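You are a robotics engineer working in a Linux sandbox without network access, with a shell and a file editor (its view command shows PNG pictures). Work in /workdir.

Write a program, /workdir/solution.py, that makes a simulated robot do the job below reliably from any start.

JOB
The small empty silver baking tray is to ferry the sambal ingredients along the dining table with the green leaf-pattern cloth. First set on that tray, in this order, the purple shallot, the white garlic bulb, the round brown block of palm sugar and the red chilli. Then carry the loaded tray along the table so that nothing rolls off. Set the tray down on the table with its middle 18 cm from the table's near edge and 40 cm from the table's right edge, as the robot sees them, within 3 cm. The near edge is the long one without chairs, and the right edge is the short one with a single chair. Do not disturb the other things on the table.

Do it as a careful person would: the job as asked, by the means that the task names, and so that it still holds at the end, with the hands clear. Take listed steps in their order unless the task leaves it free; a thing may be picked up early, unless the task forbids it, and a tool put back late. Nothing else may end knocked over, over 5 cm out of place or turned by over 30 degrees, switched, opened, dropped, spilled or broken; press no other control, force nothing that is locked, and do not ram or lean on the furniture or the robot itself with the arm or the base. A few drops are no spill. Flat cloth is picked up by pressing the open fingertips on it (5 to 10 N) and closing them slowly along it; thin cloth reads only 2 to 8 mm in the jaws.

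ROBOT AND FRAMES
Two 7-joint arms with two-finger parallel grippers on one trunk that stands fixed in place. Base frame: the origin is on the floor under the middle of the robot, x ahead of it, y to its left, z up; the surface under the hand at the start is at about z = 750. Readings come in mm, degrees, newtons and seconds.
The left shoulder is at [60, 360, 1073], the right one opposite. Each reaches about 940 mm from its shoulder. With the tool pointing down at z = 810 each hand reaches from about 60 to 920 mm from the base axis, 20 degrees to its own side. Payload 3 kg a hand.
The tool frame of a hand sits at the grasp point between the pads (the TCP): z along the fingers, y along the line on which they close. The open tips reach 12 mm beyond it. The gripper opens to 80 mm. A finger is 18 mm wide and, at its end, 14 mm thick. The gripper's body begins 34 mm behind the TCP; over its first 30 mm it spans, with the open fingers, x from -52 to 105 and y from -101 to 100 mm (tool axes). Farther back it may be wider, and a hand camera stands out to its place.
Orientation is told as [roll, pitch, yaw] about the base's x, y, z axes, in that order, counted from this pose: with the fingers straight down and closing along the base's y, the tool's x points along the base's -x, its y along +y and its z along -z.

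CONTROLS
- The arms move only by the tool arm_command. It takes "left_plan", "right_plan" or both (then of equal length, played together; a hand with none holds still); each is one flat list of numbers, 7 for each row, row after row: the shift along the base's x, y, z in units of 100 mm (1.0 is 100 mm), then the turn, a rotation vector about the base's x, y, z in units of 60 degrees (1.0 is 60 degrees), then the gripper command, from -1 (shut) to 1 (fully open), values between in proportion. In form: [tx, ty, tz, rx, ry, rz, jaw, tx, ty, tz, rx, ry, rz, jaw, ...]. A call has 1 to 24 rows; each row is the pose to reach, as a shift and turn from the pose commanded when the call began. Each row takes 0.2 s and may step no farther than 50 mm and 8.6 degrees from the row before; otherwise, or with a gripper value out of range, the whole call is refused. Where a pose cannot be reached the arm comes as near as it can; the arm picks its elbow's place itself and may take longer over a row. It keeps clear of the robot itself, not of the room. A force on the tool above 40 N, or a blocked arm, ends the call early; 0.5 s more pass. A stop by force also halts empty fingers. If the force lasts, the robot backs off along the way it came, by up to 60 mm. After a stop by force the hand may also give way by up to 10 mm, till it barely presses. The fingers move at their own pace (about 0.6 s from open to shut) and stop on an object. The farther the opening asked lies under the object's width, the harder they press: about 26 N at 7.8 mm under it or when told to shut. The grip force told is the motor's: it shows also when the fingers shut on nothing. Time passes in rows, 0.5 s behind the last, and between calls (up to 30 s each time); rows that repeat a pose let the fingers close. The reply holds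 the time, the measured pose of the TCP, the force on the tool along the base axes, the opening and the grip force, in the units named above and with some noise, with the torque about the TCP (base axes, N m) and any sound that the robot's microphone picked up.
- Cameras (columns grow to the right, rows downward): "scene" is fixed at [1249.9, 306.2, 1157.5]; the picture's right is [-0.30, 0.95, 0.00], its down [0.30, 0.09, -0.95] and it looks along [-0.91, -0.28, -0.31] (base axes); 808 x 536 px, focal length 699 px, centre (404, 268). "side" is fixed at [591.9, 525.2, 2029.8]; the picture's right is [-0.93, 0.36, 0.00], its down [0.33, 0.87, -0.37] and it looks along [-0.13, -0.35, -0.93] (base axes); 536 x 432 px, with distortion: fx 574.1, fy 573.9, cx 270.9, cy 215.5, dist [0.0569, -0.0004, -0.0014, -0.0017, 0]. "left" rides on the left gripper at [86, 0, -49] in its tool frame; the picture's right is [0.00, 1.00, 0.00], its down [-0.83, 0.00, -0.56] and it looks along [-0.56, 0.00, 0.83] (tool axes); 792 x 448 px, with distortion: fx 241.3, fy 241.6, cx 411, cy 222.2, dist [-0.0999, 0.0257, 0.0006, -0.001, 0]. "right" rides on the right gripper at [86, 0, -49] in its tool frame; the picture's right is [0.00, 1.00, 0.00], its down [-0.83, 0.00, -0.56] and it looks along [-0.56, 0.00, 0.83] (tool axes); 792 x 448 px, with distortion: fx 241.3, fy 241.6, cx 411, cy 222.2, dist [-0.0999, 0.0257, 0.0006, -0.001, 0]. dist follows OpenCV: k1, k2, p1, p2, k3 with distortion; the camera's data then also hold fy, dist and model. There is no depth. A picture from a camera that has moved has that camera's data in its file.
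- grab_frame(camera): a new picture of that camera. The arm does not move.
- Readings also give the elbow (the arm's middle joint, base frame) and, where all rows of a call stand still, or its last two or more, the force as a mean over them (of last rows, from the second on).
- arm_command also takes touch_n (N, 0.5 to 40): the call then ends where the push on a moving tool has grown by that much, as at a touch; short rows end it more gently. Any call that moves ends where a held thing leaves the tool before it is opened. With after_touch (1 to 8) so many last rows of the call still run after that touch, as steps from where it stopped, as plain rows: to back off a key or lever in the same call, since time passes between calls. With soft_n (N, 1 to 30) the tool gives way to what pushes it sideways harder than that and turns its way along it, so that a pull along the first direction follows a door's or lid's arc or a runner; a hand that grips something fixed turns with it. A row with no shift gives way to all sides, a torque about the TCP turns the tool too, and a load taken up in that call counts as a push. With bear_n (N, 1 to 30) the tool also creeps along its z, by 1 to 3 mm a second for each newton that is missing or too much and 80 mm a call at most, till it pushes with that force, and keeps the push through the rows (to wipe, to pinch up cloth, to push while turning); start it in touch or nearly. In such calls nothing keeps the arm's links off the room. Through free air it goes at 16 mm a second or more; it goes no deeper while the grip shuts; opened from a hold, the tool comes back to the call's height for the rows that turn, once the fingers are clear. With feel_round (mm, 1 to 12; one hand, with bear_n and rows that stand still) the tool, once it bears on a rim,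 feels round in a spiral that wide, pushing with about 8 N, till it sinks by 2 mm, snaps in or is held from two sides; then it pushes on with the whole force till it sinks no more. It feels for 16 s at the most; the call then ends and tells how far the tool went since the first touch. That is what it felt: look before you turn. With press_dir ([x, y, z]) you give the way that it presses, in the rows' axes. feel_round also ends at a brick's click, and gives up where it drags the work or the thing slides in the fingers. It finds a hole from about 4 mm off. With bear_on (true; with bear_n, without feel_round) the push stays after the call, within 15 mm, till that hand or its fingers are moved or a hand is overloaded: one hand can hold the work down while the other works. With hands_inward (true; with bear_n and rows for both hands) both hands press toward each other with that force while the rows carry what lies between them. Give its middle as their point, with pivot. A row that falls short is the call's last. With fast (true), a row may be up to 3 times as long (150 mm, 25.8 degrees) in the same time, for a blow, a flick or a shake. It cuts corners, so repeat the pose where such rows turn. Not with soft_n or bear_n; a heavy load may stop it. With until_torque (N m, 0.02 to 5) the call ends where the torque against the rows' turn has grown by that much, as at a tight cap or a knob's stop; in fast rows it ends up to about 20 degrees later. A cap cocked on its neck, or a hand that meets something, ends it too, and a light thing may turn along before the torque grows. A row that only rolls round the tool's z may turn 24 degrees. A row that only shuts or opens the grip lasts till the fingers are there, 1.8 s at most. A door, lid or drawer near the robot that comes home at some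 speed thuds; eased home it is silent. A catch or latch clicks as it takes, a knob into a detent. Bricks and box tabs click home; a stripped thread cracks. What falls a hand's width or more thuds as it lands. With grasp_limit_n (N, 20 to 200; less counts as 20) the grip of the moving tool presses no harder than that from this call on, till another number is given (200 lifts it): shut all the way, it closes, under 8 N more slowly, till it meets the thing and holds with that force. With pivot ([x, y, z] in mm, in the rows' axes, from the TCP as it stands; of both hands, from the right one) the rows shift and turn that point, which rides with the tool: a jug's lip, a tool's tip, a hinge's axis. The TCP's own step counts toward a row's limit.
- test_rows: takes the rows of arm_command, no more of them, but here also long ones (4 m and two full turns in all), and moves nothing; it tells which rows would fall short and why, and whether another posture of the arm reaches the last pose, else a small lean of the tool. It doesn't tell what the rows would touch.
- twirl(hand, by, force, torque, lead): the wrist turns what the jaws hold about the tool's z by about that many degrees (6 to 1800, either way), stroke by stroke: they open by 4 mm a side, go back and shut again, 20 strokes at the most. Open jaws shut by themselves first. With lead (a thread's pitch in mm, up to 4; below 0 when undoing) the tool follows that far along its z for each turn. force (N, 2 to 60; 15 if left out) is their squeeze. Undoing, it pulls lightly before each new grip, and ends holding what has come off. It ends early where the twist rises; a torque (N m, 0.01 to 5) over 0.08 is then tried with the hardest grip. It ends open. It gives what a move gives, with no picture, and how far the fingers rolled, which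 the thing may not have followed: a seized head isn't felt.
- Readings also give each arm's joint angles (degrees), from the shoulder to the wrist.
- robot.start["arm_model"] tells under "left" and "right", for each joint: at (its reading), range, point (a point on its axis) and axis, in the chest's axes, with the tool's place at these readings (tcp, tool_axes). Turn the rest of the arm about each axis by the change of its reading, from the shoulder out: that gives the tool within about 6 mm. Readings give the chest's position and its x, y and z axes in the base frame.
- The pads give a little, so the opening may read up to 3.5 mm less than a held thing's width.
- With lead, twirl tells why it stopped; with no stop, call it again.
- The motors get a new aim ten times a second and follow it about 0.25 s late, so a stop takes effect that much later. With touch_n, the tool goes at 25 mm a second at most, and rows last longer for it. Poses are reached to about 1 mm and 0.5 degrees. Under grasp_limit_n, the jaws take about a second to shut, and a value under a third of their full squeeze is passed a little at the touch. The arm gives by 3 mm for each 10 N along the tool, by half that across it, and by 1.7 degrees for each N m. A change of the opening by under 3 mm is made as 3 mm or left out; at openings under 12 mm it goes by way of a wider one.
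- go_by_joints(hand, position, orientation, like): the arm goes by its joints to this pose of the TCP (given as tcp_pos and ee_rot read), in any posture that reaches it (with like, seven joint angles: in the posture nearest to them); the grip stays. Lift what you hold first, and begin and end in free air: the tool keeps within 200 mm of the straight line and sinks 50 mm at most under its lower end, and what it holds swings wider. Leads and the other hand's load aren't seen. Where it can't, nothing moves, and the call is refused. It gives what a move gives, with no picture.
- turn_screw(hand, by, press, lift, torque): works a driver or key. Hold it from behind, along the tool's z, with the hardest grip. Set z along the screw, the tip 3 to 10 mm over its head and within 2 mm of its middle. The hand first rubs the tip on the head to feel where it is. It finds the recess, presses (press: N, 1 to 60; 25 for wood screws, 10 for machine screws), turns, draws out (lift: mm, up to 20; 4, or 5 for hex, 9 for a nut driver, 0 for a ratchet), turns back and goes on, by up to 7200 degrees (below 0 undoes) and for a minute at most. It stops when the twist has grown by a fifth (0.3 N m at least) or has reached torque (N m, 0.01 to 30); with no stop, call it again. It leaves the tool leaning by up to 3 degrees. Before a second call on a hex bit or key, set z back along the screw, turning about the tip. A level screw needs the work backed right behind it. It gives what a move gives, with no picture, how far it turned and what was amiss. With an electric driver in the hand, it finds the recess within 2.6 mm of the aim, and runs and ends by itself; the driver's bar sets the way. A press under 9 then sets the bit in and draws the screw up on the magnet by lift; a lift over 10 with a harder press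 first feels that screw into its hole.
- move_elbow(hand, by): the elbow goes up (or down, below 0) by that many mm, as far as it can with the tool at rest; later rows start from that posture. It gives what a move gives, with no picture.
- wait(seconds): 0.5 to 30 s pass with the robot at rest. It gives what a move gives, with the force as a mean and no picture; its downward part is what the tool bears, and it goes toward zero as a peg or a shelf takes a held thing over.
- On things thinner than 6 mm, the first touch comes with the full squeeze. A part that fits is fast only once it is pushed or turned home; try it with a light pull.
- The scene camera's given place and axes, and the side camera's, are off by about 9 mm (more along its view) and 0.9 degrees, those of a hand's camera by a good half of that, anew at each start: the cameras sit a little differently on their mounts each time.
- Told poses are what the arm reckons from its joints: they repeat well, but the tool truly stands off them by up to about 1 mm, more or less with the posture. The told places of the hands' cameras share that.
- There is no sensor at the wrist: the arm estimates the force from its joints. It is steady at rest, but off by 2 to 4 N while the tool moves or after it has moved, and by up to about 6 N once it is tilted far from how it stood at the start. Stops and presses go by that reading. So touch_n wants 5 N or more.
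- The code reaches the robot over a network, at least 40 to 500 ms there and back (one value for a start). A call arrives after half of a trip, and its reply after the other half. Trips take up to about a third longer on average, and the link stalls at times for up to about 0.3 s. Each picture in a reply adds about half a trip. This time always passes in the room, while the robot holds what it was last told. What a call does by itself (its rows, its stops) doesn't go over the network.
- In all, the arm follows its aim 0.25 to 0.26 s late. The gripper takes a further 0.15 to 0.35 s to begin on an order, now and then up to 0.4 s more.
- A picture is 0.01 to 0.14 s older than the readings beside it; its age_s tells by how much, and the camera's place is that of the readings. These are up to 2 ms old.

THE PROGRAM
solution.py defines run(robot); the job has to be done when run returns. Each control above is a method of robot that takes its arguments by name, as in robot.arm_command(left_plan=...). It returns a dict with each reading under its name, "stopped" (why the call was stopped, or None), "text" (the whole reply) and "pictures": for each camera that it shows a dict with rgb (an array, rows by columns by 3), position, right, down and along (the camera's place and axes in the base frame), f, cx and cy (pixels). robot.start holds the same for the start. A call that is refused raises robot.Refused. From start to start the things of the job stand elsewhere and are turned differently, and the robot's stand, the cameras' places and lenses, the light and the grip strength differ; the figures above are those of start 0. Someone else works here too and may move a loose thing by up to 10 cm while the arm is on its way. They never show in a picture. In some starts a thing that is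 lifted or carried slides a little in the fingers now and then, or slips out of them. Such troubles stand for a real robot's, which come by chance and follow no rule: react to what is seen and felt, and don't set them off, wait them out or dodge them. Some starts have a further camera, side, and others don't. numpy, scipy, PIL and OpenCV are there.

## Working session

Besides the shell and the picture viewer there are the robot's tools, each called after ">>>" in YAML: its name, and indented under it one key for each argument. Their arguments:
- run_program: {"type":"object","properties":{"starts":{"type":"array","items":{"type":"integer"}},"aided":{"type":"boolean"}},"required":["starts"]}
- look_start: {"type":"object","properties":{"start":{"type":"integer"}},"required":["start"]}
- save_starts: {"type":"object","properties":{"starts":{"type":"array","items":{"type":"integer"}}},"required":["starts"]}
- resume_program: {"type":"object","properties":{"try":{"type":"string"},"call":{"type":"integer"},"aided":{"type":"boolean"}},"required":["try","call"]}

Start 0 reads:
time_s: 0.0
left_tcp_pos: [506.5, 257.6, 994.6]
left_ee_rot: [0.0, 0.0, 0.0]
left_ft_force: [0.0, 0.0, 0.0]
left_ft_torque: [0.0, 0.0, 0.0]
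left_opening: 80.0
left_finger_force: 0.0
left_joint angles: [7.6, -9.4, 5.3, 141.5, 1.2, 47.8, 12.0]
left_elbow: [88.2, 348.9, 1397.9]
right_tcp_pos: [606.0, -287.8, 991.8]
right_ee_rot: [0.0, 0.1, 0.1]
right_ft_force: [0.0, 0.0, 0.0]
right_ft_torque: [0.0, 0.0, 0.0]
right_opening: 80.0
right_finger_force: 0.1
right_joint angles: [5.4, 5.8, 2.2, 123.6, -0.3, 50.7, 7.6]
right_elbow: [173.1, -346.1, 1379.1]
chest position: [0.0, -0.1, 1073.1]
chest axes: [[1.0, 0.0, 0.0], [0.0, 1.0, 0.0], [0.0, 0.0, 1.0]]
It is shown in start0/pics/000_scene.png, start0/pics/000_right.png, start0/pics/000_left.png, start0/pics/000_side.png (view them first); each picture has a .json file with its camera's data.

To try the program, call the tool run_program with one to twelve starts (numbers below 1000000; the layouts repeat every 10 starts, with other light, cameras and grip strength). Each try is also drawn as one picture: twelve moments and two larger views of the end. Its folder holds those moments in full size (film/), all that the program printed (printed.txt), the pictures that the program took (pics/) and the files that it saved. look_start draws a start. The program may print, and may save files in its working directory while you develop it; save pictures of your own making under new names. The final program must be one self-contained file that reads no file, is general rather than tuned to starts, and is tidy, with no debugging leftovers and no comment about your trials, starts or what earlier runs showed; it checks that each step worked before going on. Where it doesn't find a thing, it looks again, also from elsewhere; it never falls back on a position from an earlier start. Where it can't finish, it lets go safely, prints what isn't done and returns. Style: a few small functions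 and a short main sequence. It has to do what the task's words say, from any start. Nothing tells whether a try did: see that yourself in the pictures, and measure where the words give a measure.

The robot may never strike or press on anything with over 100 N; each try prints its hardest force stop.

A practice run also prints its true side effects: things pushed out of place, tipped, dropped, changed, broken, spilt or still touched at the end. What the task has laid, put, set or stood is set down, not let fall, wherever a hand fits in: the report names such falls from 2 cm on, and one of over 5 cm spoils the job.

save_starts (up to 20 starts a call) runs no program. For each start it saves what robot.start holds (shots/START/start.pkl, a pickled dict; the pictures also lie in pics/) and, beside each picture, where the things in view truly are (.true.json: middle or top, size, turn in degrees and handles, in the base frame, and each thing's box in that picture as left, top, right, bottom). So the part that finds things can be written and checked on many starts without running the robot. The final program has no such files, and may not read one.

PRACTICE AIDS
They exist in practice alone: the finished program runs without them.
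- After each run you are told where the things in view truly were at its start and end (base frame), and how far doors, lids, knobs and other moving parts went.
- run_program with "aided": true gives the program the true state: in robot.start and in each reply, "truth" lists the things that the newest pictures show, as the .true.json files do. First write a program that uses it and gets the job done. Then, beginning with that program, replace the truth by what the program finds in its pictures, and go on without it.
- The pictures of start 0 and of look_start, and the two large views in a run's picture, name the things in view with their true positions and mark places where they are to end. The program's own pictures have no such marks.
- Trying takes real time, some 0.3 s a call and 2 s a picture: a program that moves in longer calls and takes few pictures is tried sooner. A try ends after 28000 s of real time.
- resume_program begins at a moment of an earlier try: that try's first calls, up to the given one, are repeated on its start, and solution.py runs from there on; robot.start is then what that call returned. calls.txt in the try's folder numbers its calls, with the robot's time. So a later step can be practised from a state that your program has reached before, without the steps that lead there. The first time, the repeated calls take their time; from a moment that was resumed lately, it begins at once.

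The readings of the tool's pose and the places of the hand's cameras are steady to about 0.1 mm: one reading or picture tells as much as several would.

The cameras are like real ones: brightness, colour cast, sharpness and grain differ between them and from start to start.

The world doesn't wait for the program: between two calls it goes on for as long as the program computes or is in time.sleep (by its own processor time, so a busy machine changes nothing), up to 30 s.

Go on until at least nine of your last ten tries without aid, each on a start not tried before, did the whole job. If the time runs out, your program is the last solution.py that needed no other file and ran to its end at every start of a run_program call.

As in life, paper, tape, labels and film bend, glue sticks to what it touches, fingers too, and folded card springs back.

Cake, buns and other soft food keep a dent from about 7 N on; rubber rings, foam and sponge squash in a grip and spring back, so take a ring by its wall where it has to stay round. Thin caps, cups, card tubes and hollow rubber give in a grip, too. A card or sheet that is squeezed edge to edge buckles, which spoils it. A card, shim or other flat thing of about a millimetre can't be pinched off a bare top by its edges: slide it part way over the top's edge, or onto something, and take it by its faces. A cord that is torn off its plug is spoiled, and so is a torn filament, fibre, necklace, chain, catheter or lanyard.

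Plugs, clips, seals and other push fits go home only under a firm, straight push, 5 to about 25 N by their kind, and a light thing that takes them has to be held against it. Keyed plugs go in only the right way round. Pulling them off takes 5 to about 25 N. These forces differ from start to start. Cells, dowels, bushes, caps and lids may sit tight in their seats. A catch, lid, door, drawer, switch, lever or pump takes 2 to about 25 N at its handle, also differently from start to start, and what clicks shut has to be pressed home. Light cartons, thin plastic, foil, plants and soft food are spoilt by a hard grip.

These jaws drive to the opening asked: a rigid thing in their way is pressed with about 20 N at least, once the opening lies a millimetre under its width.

```bash
cd /workdir; ls -laR . | head -50; cat start0/pics/*.json; nproc; python3 -c "import sys,cv2,scipy,numpy;print(sys.version,cv2.__version__,scipy.__version__,numpy.__version__)"; pip list 2>/dev/null
```

```text
.:
total 16
drwxr-xr-x  4 agent agent 4096 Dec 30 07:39 .
drwxr-xr-x 22 root  root  4096 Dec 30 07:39 ..
drwxr-xr-x  2 agent agent 4096 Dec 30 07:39 pics
drwxr-xr-x  3 agent agent 4096 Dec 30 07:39 start0

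./pics:
total 8
drwxr-xr-x 2 agent agent 4096 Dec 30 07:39 .
drwxr-xr-x 4 agent agent 4096 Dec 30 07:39 ..

./start0:
total 12
drwxr-xr-x 3 agent agent 4096 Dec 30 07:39 .
drwxr-xr-x 4 agent agent 4096 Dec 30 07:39 ..
drwxr-xr-x 2 agent agent 4096 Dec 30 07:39 pics

./start0/pics:
total 2084
drwxr-xr-x 2 agent agent   4096 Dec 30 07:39 .
drwxr-xr-x 3 agent agent   4096 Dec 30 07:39 ..
-rw-r--r-- 1 agent agent    268 Jan  1  1970 000_left.json
-rw-r--r-- 1 agent agent 475180 Jan  1  1970 000_left.png
-rw-r--r-- 1 agent agent    272 Jan  1  1970 000_right.json
-rw-r--r-- 1 agent agent 536061 Jan  1  1970 000_right.png
-rw-r--r-- 1 agent agent    195 Jan  1  1970 000_scene.json
-rw-r--r-- 1 agent agent 709661 Jan  1  1970 000_scene.png
-rw-r--r-- 1 agent agent    275 Jan  1  1970 000_side.json
-rw-r--r-- 1 agent agent 379828 Jan  1  1970 000_side.png
{"position": [420.7, 258.1, 1043.7], "right": [0.0, 1.0, 0.0011], "down": [0.8268, -0.0005, 0.5626], "along": [0.5626, 0.0009, -0.8268], "f": 241.3, "cx": 411.0, "cy": 222.2, "fy": 241.6, "dist": [-0.0999, 0.0257, 0.0006, -0.001, 0], "model": "radial", "age_s": 0.106}{"position": [520.2, -286.9, 1040.0], "right": [-0.0016, 1.0, 0.0008], "down": [0.8272, 0.0009, 0.5619], "along": [0.5619, 0.0017, -0.8272], "f": 241.3, "cx": 411.0, "cy": 222.2, "fy": 241.6, "dist": [-0.0999, 0.0257, 0.0006, -0.001, 0], "model": "radial", "age_s": 0.105}{"position": [1249.9, 306.2, 1157.5], "right": [-0.2965, 0.955, 0.0], "down": [0.2995, 0.093, -0.9496], "along": [-0.9068, -0.2816, -0.3136], "f": 698.7, "cx": 404.0, "cy": 268.0, "age_s": 0.136}{"position": [591.9, 525.2, 2029.8], "right": [-0.934, 0.3572, 0.0], "down": [0.3316, 0.8669, -0.3722], "along": [-0.1329, -0.3476, -0.9282], "f": 574.1, "cx": 270.9, "cy": 215.5, "fy": 573.9, "dist": [0.0569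, -0.0004, -0.0014, -0.0017, 0], "model": "radial", "age_s": 0.122}2
3.13.15 (main, Aug  5 2026, 12:25:43) [GCC 15.3.0] 4.12.0 1.16.1 2.3.5
```

View /workdir/start0/pics/000_scene.png

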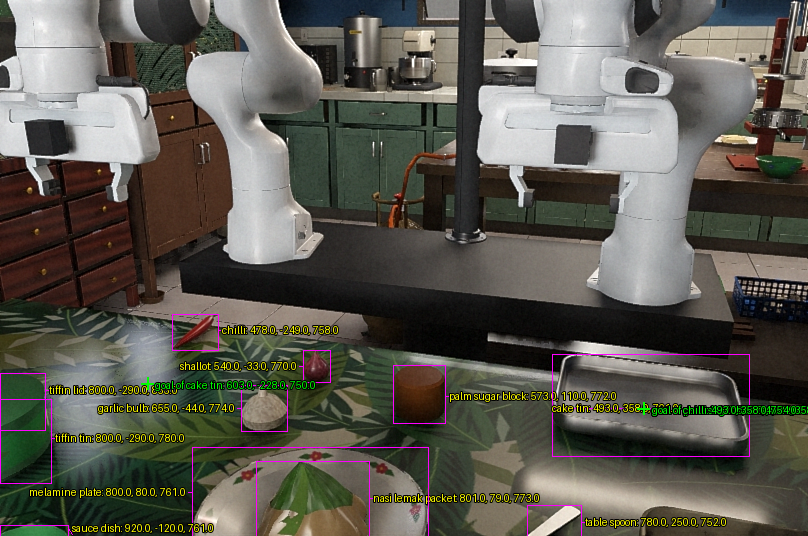

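View /workdir/start0/pics/000_right.png

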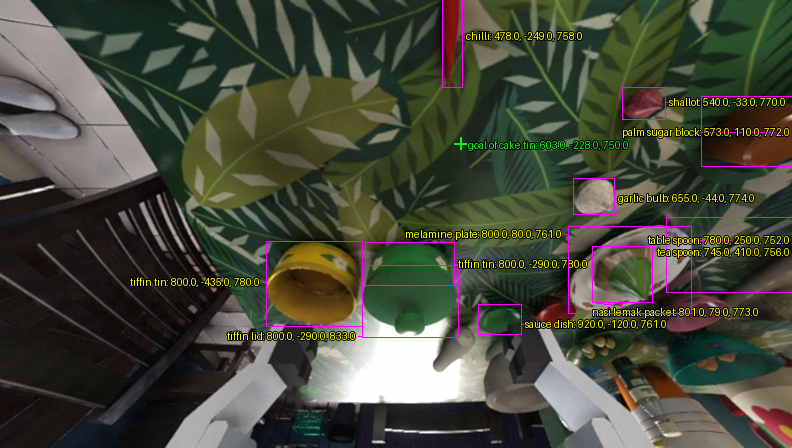

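View /workdir/start0/pics/000_left.png

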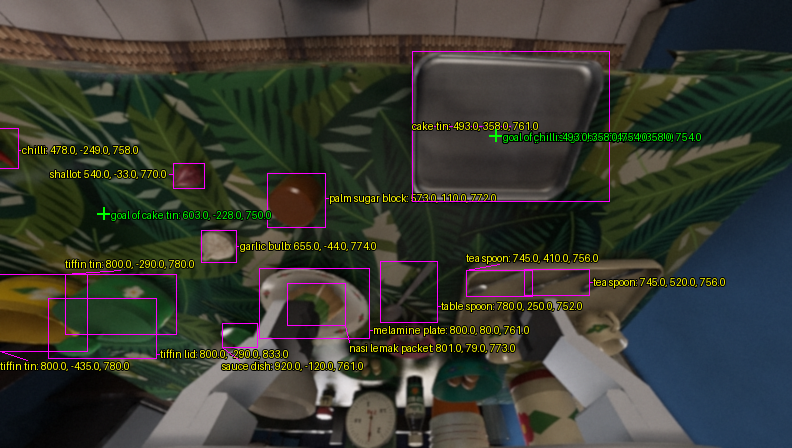

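View /workdir/start0/pics/000_side.png

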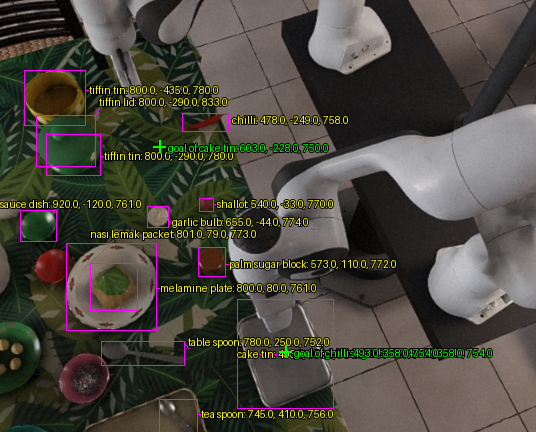

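>>> save_starts:
  starts: [0,1,2,3,4,5,6,7,8,9,10,11,12,13,14,15,16,17,18,19]

```text
shots/0: start.pkl, pics/000_scene.true.json, pics/000_right.true.json, pics/000_left.true.json, pics/000_side.true.json
shots/1: start.pkl, pics/000_scene.true.json, pics/000_right.true.json, pics/000_left.true.json, pics/000_side.true.json
shots/2: start.pkl, pics/000_scene.true.json, pics/000_right.true.json, pics/000_left.true.json, pics/000_side.true.json
shots/3: start.pkl, pics/000_scene.true.json, pics/000_right.true.json, pics/000_left.true.json, pics/000_side.true.json
shots/4: start.pkl, pics/000_scene.true.json, pics/000_right.true.json, pics/000_left.true.json, pics/000_side.true.json
shots/5: start.pkl, pics/000_scene.true.json, pics/000_right.true.json, pics/000_left.true.json, pics/000_side.true.json
shots/6: start.pkl, pics/000_scene.true.json, pics/000_right.true.json, pics/000_left.true.json, pics/000_side.true.json
shots/7: start.pkl, pics/000_scene.true.json, pics/000_right.true.json, pics/000_left.true.json, pics/000_side.true.json
shots/8: start.pkl, pics/000_scene.true.json, pics/000_right.true.json, pics/000_left.true.json, pics/000_side.true.json
shots/9: start.pkl, pics/000_scene.true.json, pics/000_right.true.json, pics/000_left.true.json, pics/000_side.true.json
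shots/10: start.pkl, pics/000_scene.true.json, pics/000_right.true.json, pics/000_left.true.json, pics/000_side.true.json
shots/11: start.pkl, pics/000_scene.true.json, pics/000_right.true.json, pics/000_left.true.json, pics/000_side.true.json
shots/12: start.pkl, pics/000_scene.true.json, pics/000_right.true.json, pics/000_left.true.json, pics/000_side.true.json
shots/13: start.pkl, pics/000_scene.true.json, pics/000_right.true.json, pics/000_left.true.json, pics/000_side.true.json
shots/14: start.pkl, pics/000_scene.true.json, pics/000_right.true.json, pics/000_left.true.json, pics/000_side.true.json
shots/15: start.pkl, pics/000_scene.true.json, pics/000_right.true.json, pics/000_left.true.json, pics/000_side.true.json
shots/16: start.pkl, pics/000_scene.true.json, pics/000_right.true.json, pics/000_left.true.json, pics/000_side.true.json
shots/17: start.pkl, pics/000_scene.true.json, pics/000_right.true.json, pics/000_left.true.json, pics/000_side.true.json
shots/18: start.pkl, pics/000_scene.true.json, pics/000_right.true.json, pics/000_left.true.json, pics/000_side.true.json
shots/19: start.pkl, pics/000_scene.true.json, pics/000_right.true.json, pics/000_left.true.json, pics/000_side.true.json
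```

```bash
cd /workdir; ls -la shots/0 shots/0/pics shots/1/pics; cat shots/0/pics/000_left.true.json; python3 -c "
import pickle
d=pickle.load(open('shots/0/start.pkl','rb'))
for k,v in d.items():
    if k=='pictures':
        for c,p in v.items(): print(c,{a:(b.shape if hasattr(b,'shape') and b.ndim>1 else b) for a,b in p.items()})
    else: print(k,repr(v))
"
```

```text
shots/0:
total 4044
drwxr-xr-x  3 agent agent    4096 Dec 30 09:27 .
drwxr-xr-x 22 agent agent    4096 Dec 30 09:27 ..
drwxr-xr-x  2 agent agent    4096 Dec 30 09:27 pics
-rw-r--r--  1 agent agent 4128110 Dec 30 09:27 start.pkl

shots/0/pics:
total 2108
drwxr-xr-x 2 agent agent   4096 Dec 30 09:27 .
drwxr-xr-x 3 agent agent   4096 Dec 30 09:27 ..
-rw-r--r-- 1 agent agent    268 Jan  1  1970 000_left.json
-rw-r--r-- 1 agent agent 471889 Jan  1  1970 000_left.png
-rw-r--r-- 1 agent agent   2629 Jan  1  1970 000_left.true.json
-rw-r--r-- 1 agent agent    272 Jan  1  1970 000_right.json
-rw-r--r-- 1 agent agent 534809 Jan  1  1970 000_right.png
-rw-r--r-- 1 agent agent   2573 Jan  1  1970 000_right.true.json
-rw-r--r-- 1 agent agent    195 Jan  1  1970 000_scene.json
-rw-r--r-- 1 agent agent 725259 Jan  1  1970 000_scene.png
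-rw-r--r-- 1 agent agent   2538 Jan  1  1970 000_scene.true.json
-rw-r--r-- 1 agent agent    275 Jan  1  1970 000_side.json
-rw-r--r-- 1 agent agent 375178 Jan  1  1970 000_side.png
-rw-r--r-- 1 agent agent   2595 Jan  1  1970 000_side.true.json

shots/1/pics:
total 2084
drwxr-xr-x 2 agent agent   4096 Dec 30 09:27 .
drwxr-xr-x 3 agent agent   4096 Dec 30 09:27 ..
-rw-r--r-- 1 agent agent    273 Jan  1  1970 000_left.json
-rw-r--r-- 1 agent agent 547892 Jan  1  1970 000_left.png
-rw-r--r-- 1 agent agent   2632 Jan  1  1970 000_left.true.json
-rw-r--r-- 1 agent agent    274 Jan  1  1970 000_right.json
-rw-r--r-- 1 agent agent 603261 Jan  1  1970 000_right.png
-rw-r--r-- 1 agent agent   2634 Jan  1  1970 000_right.true.json
-rw-r--r-- 1 agent agent    194 Jan  1  1970 000_scene.json
-rw-r--r-- 1 agent agent 615922 Jan  1  1970 000_scene.png
-rw-r--r-- 1 agent agent   2607 Jan  1  1970 000_scene.true.json
-rw-r--r-- 1 agent agent    275 Jan  1  1970 000_side.json
-rw-r--r-- 1 agent agent 317824 Jan  1  1970 000_side.png
-rw-r--r-- 1 agent agent   2601 Jan  1  1970 000_side.true.json
{"time_s": 0.0, "things": [{"name": "shallot", "centre": [540.0, -33.0, 770.0], "size": [34.0, 30.0, 40.0], "yaw": -61.0, "tilt": 0, "foot_top_z": [750.0, 790.0], "box": [173, 163, 204, 188]}, {"name": "cake tin", "top": [493.0, 358.0, 754.0], "size": [192.0, 152.0], "yaw": -90.0}, {"name": "garlic bulb", "centre": [655.0, -44.0, 774.0], "size": [50.0, 50.0, 48.0], "yaw": 148.0, "tilt": 0, "foot_top_z": [750.0, 798.0], "box": [201, 230, 236, 262]}, {"name": "palm sugar block", "centre": [573.0, 110.0, 772.0], "size": [60.0, 60.0, 45.0], "yaw": 137.0, "tilt": 0, "foot_top_z": [750.0, 795.0], "box": [267, 173, 325, 227]}, {"name": "chilli", "centre": [478.0, -249.0, 758.0], "size": [105.0, 22.0, 16.0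], "yaw": 11.0, "tilt": 0, "foot_top_z": [750.0, 766.0], "box": [-26, 128, 18, 168]}, {"name": "cake tin", "centre": [493.0, 358.0, 761.0], "size": [200.0, 160.0, 22.0], "yaw": -90.0, "tilt": 0, "foot_top_z": [750.0, 772.0], "box": [412, 51, 609, 201]}, {"name": "dining table", "top": [850.0, 73.0, 750.0], "size": [1315.0, 760.0], "yaw": -90.0}, {"name": "tiffin lid", "centre": [800.0, -290.0, 833.0], "size": [136.0, 136.0, 57.0], "yaw": -90.0, "tilt": 0, "foot_top_z": [805.0, 862.0], "box": [48, 298, 156, 358]}, {"name": "tiffin tin", "centre": [800.0, -290.0, 780.0], "size": [132.0, 126.0, 60.0], "yaw": -90.0, "tilt": 0, "foot_top_z": [750.0, 810.0], "box": [65, 274, 176, 334]}, {"name": "tiffin tin", "centre": [800.0, -435.0, 780.0], "size": [132.0, 126.0, 60.0], "yaw": -90.0, "tilt": 0, "foot_top_z": [750.0, 810.0], "box": [-32, 274, 87, 351]}, {"name": "table spoon", "centre": [780.0, 250.0, 752.0], "size": [180.0, 40.0, 7.0], "yaw": -30.0, "tilt": 1, "foot_top_z": [746.0, 758.0], "box": [380, 261, 437, 322]}, {"name": "tea spoon", "centre": [745.0, 410.0, 756.0], "size": [120.0, 26.0, 7.0], "yaw": -65.0, "tilt": 2, "foot_top_z": [750.0, 762.0], "box": [466, 270, 532, 296]}, {"name": "nasi lemak packet", "centre": [801.0, 79.0, 773.0], "corners": [[845.0, 61.0, 759.0], [812.0, 128.0, 760.0], [756.0, 104.0, 754.0], [775.0, 35.0, 759.0]], "top_z": 820.0, "box": [287, 283, 345, 325]}, {"name": "melamine plate", "centre": [800.0, 80.0, 761.0], "size": [200.0, 190.0, 23.0], "yaw": -90.0, "tilt": 0, "foot_top_z": [750.0, 773.0], "box": [259, 268, 369, 338]}, {"name": "sauce dish", "centre": [920.0, -120.0, 761.0], "size": [80.0, 80.0, 22.0], "yaw": -90.0, "tilt": 0, "foot_top_z": [750.0, 772.0], "box": [222, 323, 257, 347]}, {"name": "tea spoon", "centre": [745.0, 520.0,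 756.0], "size": [120.0, 26.0, 7.0], "yaw": -65.0, "tilt": 2, "foot_top_z": [750.0, 762.0], "box": [524, 269, 589, 295]}]}stopped None
text 'time_s: 0.0\nleft_tcp_pos: [506.5, 257.6, 994.6]\nleft_ee_rot: [0.0, 0.0, 0.0]\nleft_ft_force: [0.0, 0.0, 0.0]\nleft_ft_torque: [0.0, 0.0, 0.0]\nleft_opening: 80.0\nleft_finger_force: 0.0\nleft_joint angles: [7.6, -9.4, 5.3, 141.5, 1.2, 47.8, 12.0]\nleft_elbow: [88.2, 348.9, 1397.9]\nright_tcp_pos: [606.0, -287.8, 991.8]\nright_ee_rot: [0.0, 0.1, 0.1]\nright_ft_force: [0.0, 0.0, 0.0]\nright_ft_torque: [0.0, 0.0, 0.0]\nright_opening: 80.0\nright_finger_force: 0.1\nright_joint angles: [5.4, 5.8, 2.2, 123.6, -0.3, 50.7, 7.6]\nright_elbow: [173.1, -346.1, 1379.1]\nchest position: [0.0, -0.1, 1073.1]\nchest axes: [[1.0, 0.0, 0.0], [0.0, 1.0, 0.0], [0.0, 0.0, 1.0]]'
time_s 0.0
left_tcp_pos [506.5, 257.6, 994.6]
left_ee_rot [0.0, 0.0, 0.0]
left_ft_force [0.0, 0.0, 0.0]
left_ft_torque [0.0, 0.0, 0.0]
left_opening 80.0
left_finger_force 0.0
left_joint angles [7.6, -9.4, 5.3, 141.5, 1.2, 47.8, 12.0]
left_elbow [88.2, 348.9, 1397.9]
right_tcp_pos [606.0, -287.8, 991.8]
right_ee_rot [0.0, 0.1, 0.1]
right_ft_force [0.0, 0.0, 0.0]
right_ft_torque [0.0, 0.0, 0.0]
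right_opening 80.0
right_finger_force 0.1
right_joint angles [5.4, 5.8, 2.2, 123.6, -0.3, 50.7, 7.6]
right_elbow [173.1, -346.1, 1379.1]
chest position [0.0, -0.1, 1073.1]
chest axes [[1.0, 0.0, 0.0], [0.0, 1.0, 0.0], [0.0, 0.0, 1.0]]
scene {'position': array([1249.9,  306.2, 1157.5]), 'right': array([-0.2965,  0.955 ,  0.    ]), 'down': array([ 0.2995,  0.093 , -0.9496]), 'along': array([-0.9068, -0.2816, -0.3136]), 'f': 698.7, 'cx': 404.0, 'cy': 268.0, 'age_s': 0.136, 'rgb': (536, 808, 3)}
right {'position': array([ 520.2, -286.9, 1040. ]), 'right': array([-1.6e-03,  1.0e+00,  8.0e-04]), 'down': array([0.8272, 0.0009, 0.5619]), 'along': array([ 0.5619,  0.0017, -0.8272]), 'f': 241.3, 'cx': 411.0, 'cy': 222.2, 'fy': 241.6, 'dist': array([-0.0999,  0.0257,  0.0006, -0.001 ,  0.    ]), 'model': 'radial', 'age_s': 0.105, 'rgb': (448, 792, 3)}
left {'position': array([ 420.7,  258.1, 1043.7]), 'right': array([0.    , 1.    , 0.0011]), 'down': array([ 8.268e-01, -5.000e-04,  5.626e-01]), 'along': array([ 0.5626,  0.0009, -0.8268]), 'f': 241.3, 'cx': 411.0, 'cy': 222.2, 'fy': 241.6, 'dist': array([-0.0999,  0.0257,  0.0006, -0.001 ,  0.    ]), 'model': 'radial', 'age_s': 0.106, 'rgb': (448, 792, 3)}
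side {'position': array([ 591.9,  525.2, 2029.8]), 'right': array([-0.934 ,  0.3572,  0.    ]), 'down': array([ 0.3316,  0.8669, -0.3722]), 'along': array([-0.1329, -0.3476, -0.9282]), 'f': 574.1, 'cx': 270.9, 'cy': 215.5, 'fy': 573.9, 'dist': array([ 0.0569, -0.0004, -0.0014, -0.0017,  0.    ]), 'model': 'radial', 'age_s': 0.122, 'rgb': (432, 536, 3)}
arm_model {'left': {'at': [7.62, -9.38, 5.27, 141.51, 1.17, 47.84, 12.02], 'range': [[-164.0, 164.0], [-99.0, 99.0], [-164.0, 164.0], [6.0, 174.0], [-164.0, 164.0], [-33.0, 179.0], [-209.0, 119.0]], 'point': [[60.0, 360.0, 0.0], [60.0, 360.0, 0.0], [9.0, 366.8, 311.8], [88.3, 348.6, 325.2], [420.5, 276.0, 128.6], [420.5, 276.0, 128.6], [506.5, 257.7, 21.6]], 'axis': [[0.0, 0.0, -1.0], [0.1326, 0.9912, 0.0], [0.1615, -0.0216, -0.9866], [0.2218, 0.975, 0.015], [-0.725, 0.1546, 0.6712], [0.2085, 0.978, -0.0001], [0.0001, 0.0001, 1.0]], 'slides': [False, False, False, False, False, False, False], 'tcp': [506.5, 257.6, -78.4], 'tool_axes': [[-1.0, 0.0003, 0.0001], [0.0003, 1.0, -0.0001], [-0.0001, -0.0001, -1.0]]}, 'right': {'at': [5.39, 5.82, 2.17, 123.58, -0.27, 50.65, 7.63], 'range': [[-164.0, 164.0], [-99.0, 99.0], [-164.0, 164.0], [6.0, 174.0], [-164.0, 164.0], [-33.0, 179.0], [-209.0, 119.0]], 'point': [[60.0, -360.0, 0.0], [60.0, -360.0, 0.0], [91.9, -357.0, 314.4], [173.3, -346.2, 306.0], [519.2, -299.7, 126.0], [519.2, -299.7, 126.0], [606.3, -287.8, 18.9]], 'axis': [[0.0, 0.0, 1.0], [-0.0939, 0.9956, 0.0], [0.101, 0.0095, 0.9948], [-0.1313, 0.9913, 0.0038], [0.7657, 0.1039, -0.6348], [-0.1343, 0.9909, 0.0002], [-0.001, 0.0001, -1.0]], 'slides': [False, False, False, False, False, False, False], 'tcp': [606.2, -287.8, -81.1], 'tool_axes': [[-1.0, -0.0014, 0.001], [-0.0014, 1.0, 0.0001], [-0.001, 0.0001, -1.0]]}}
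```

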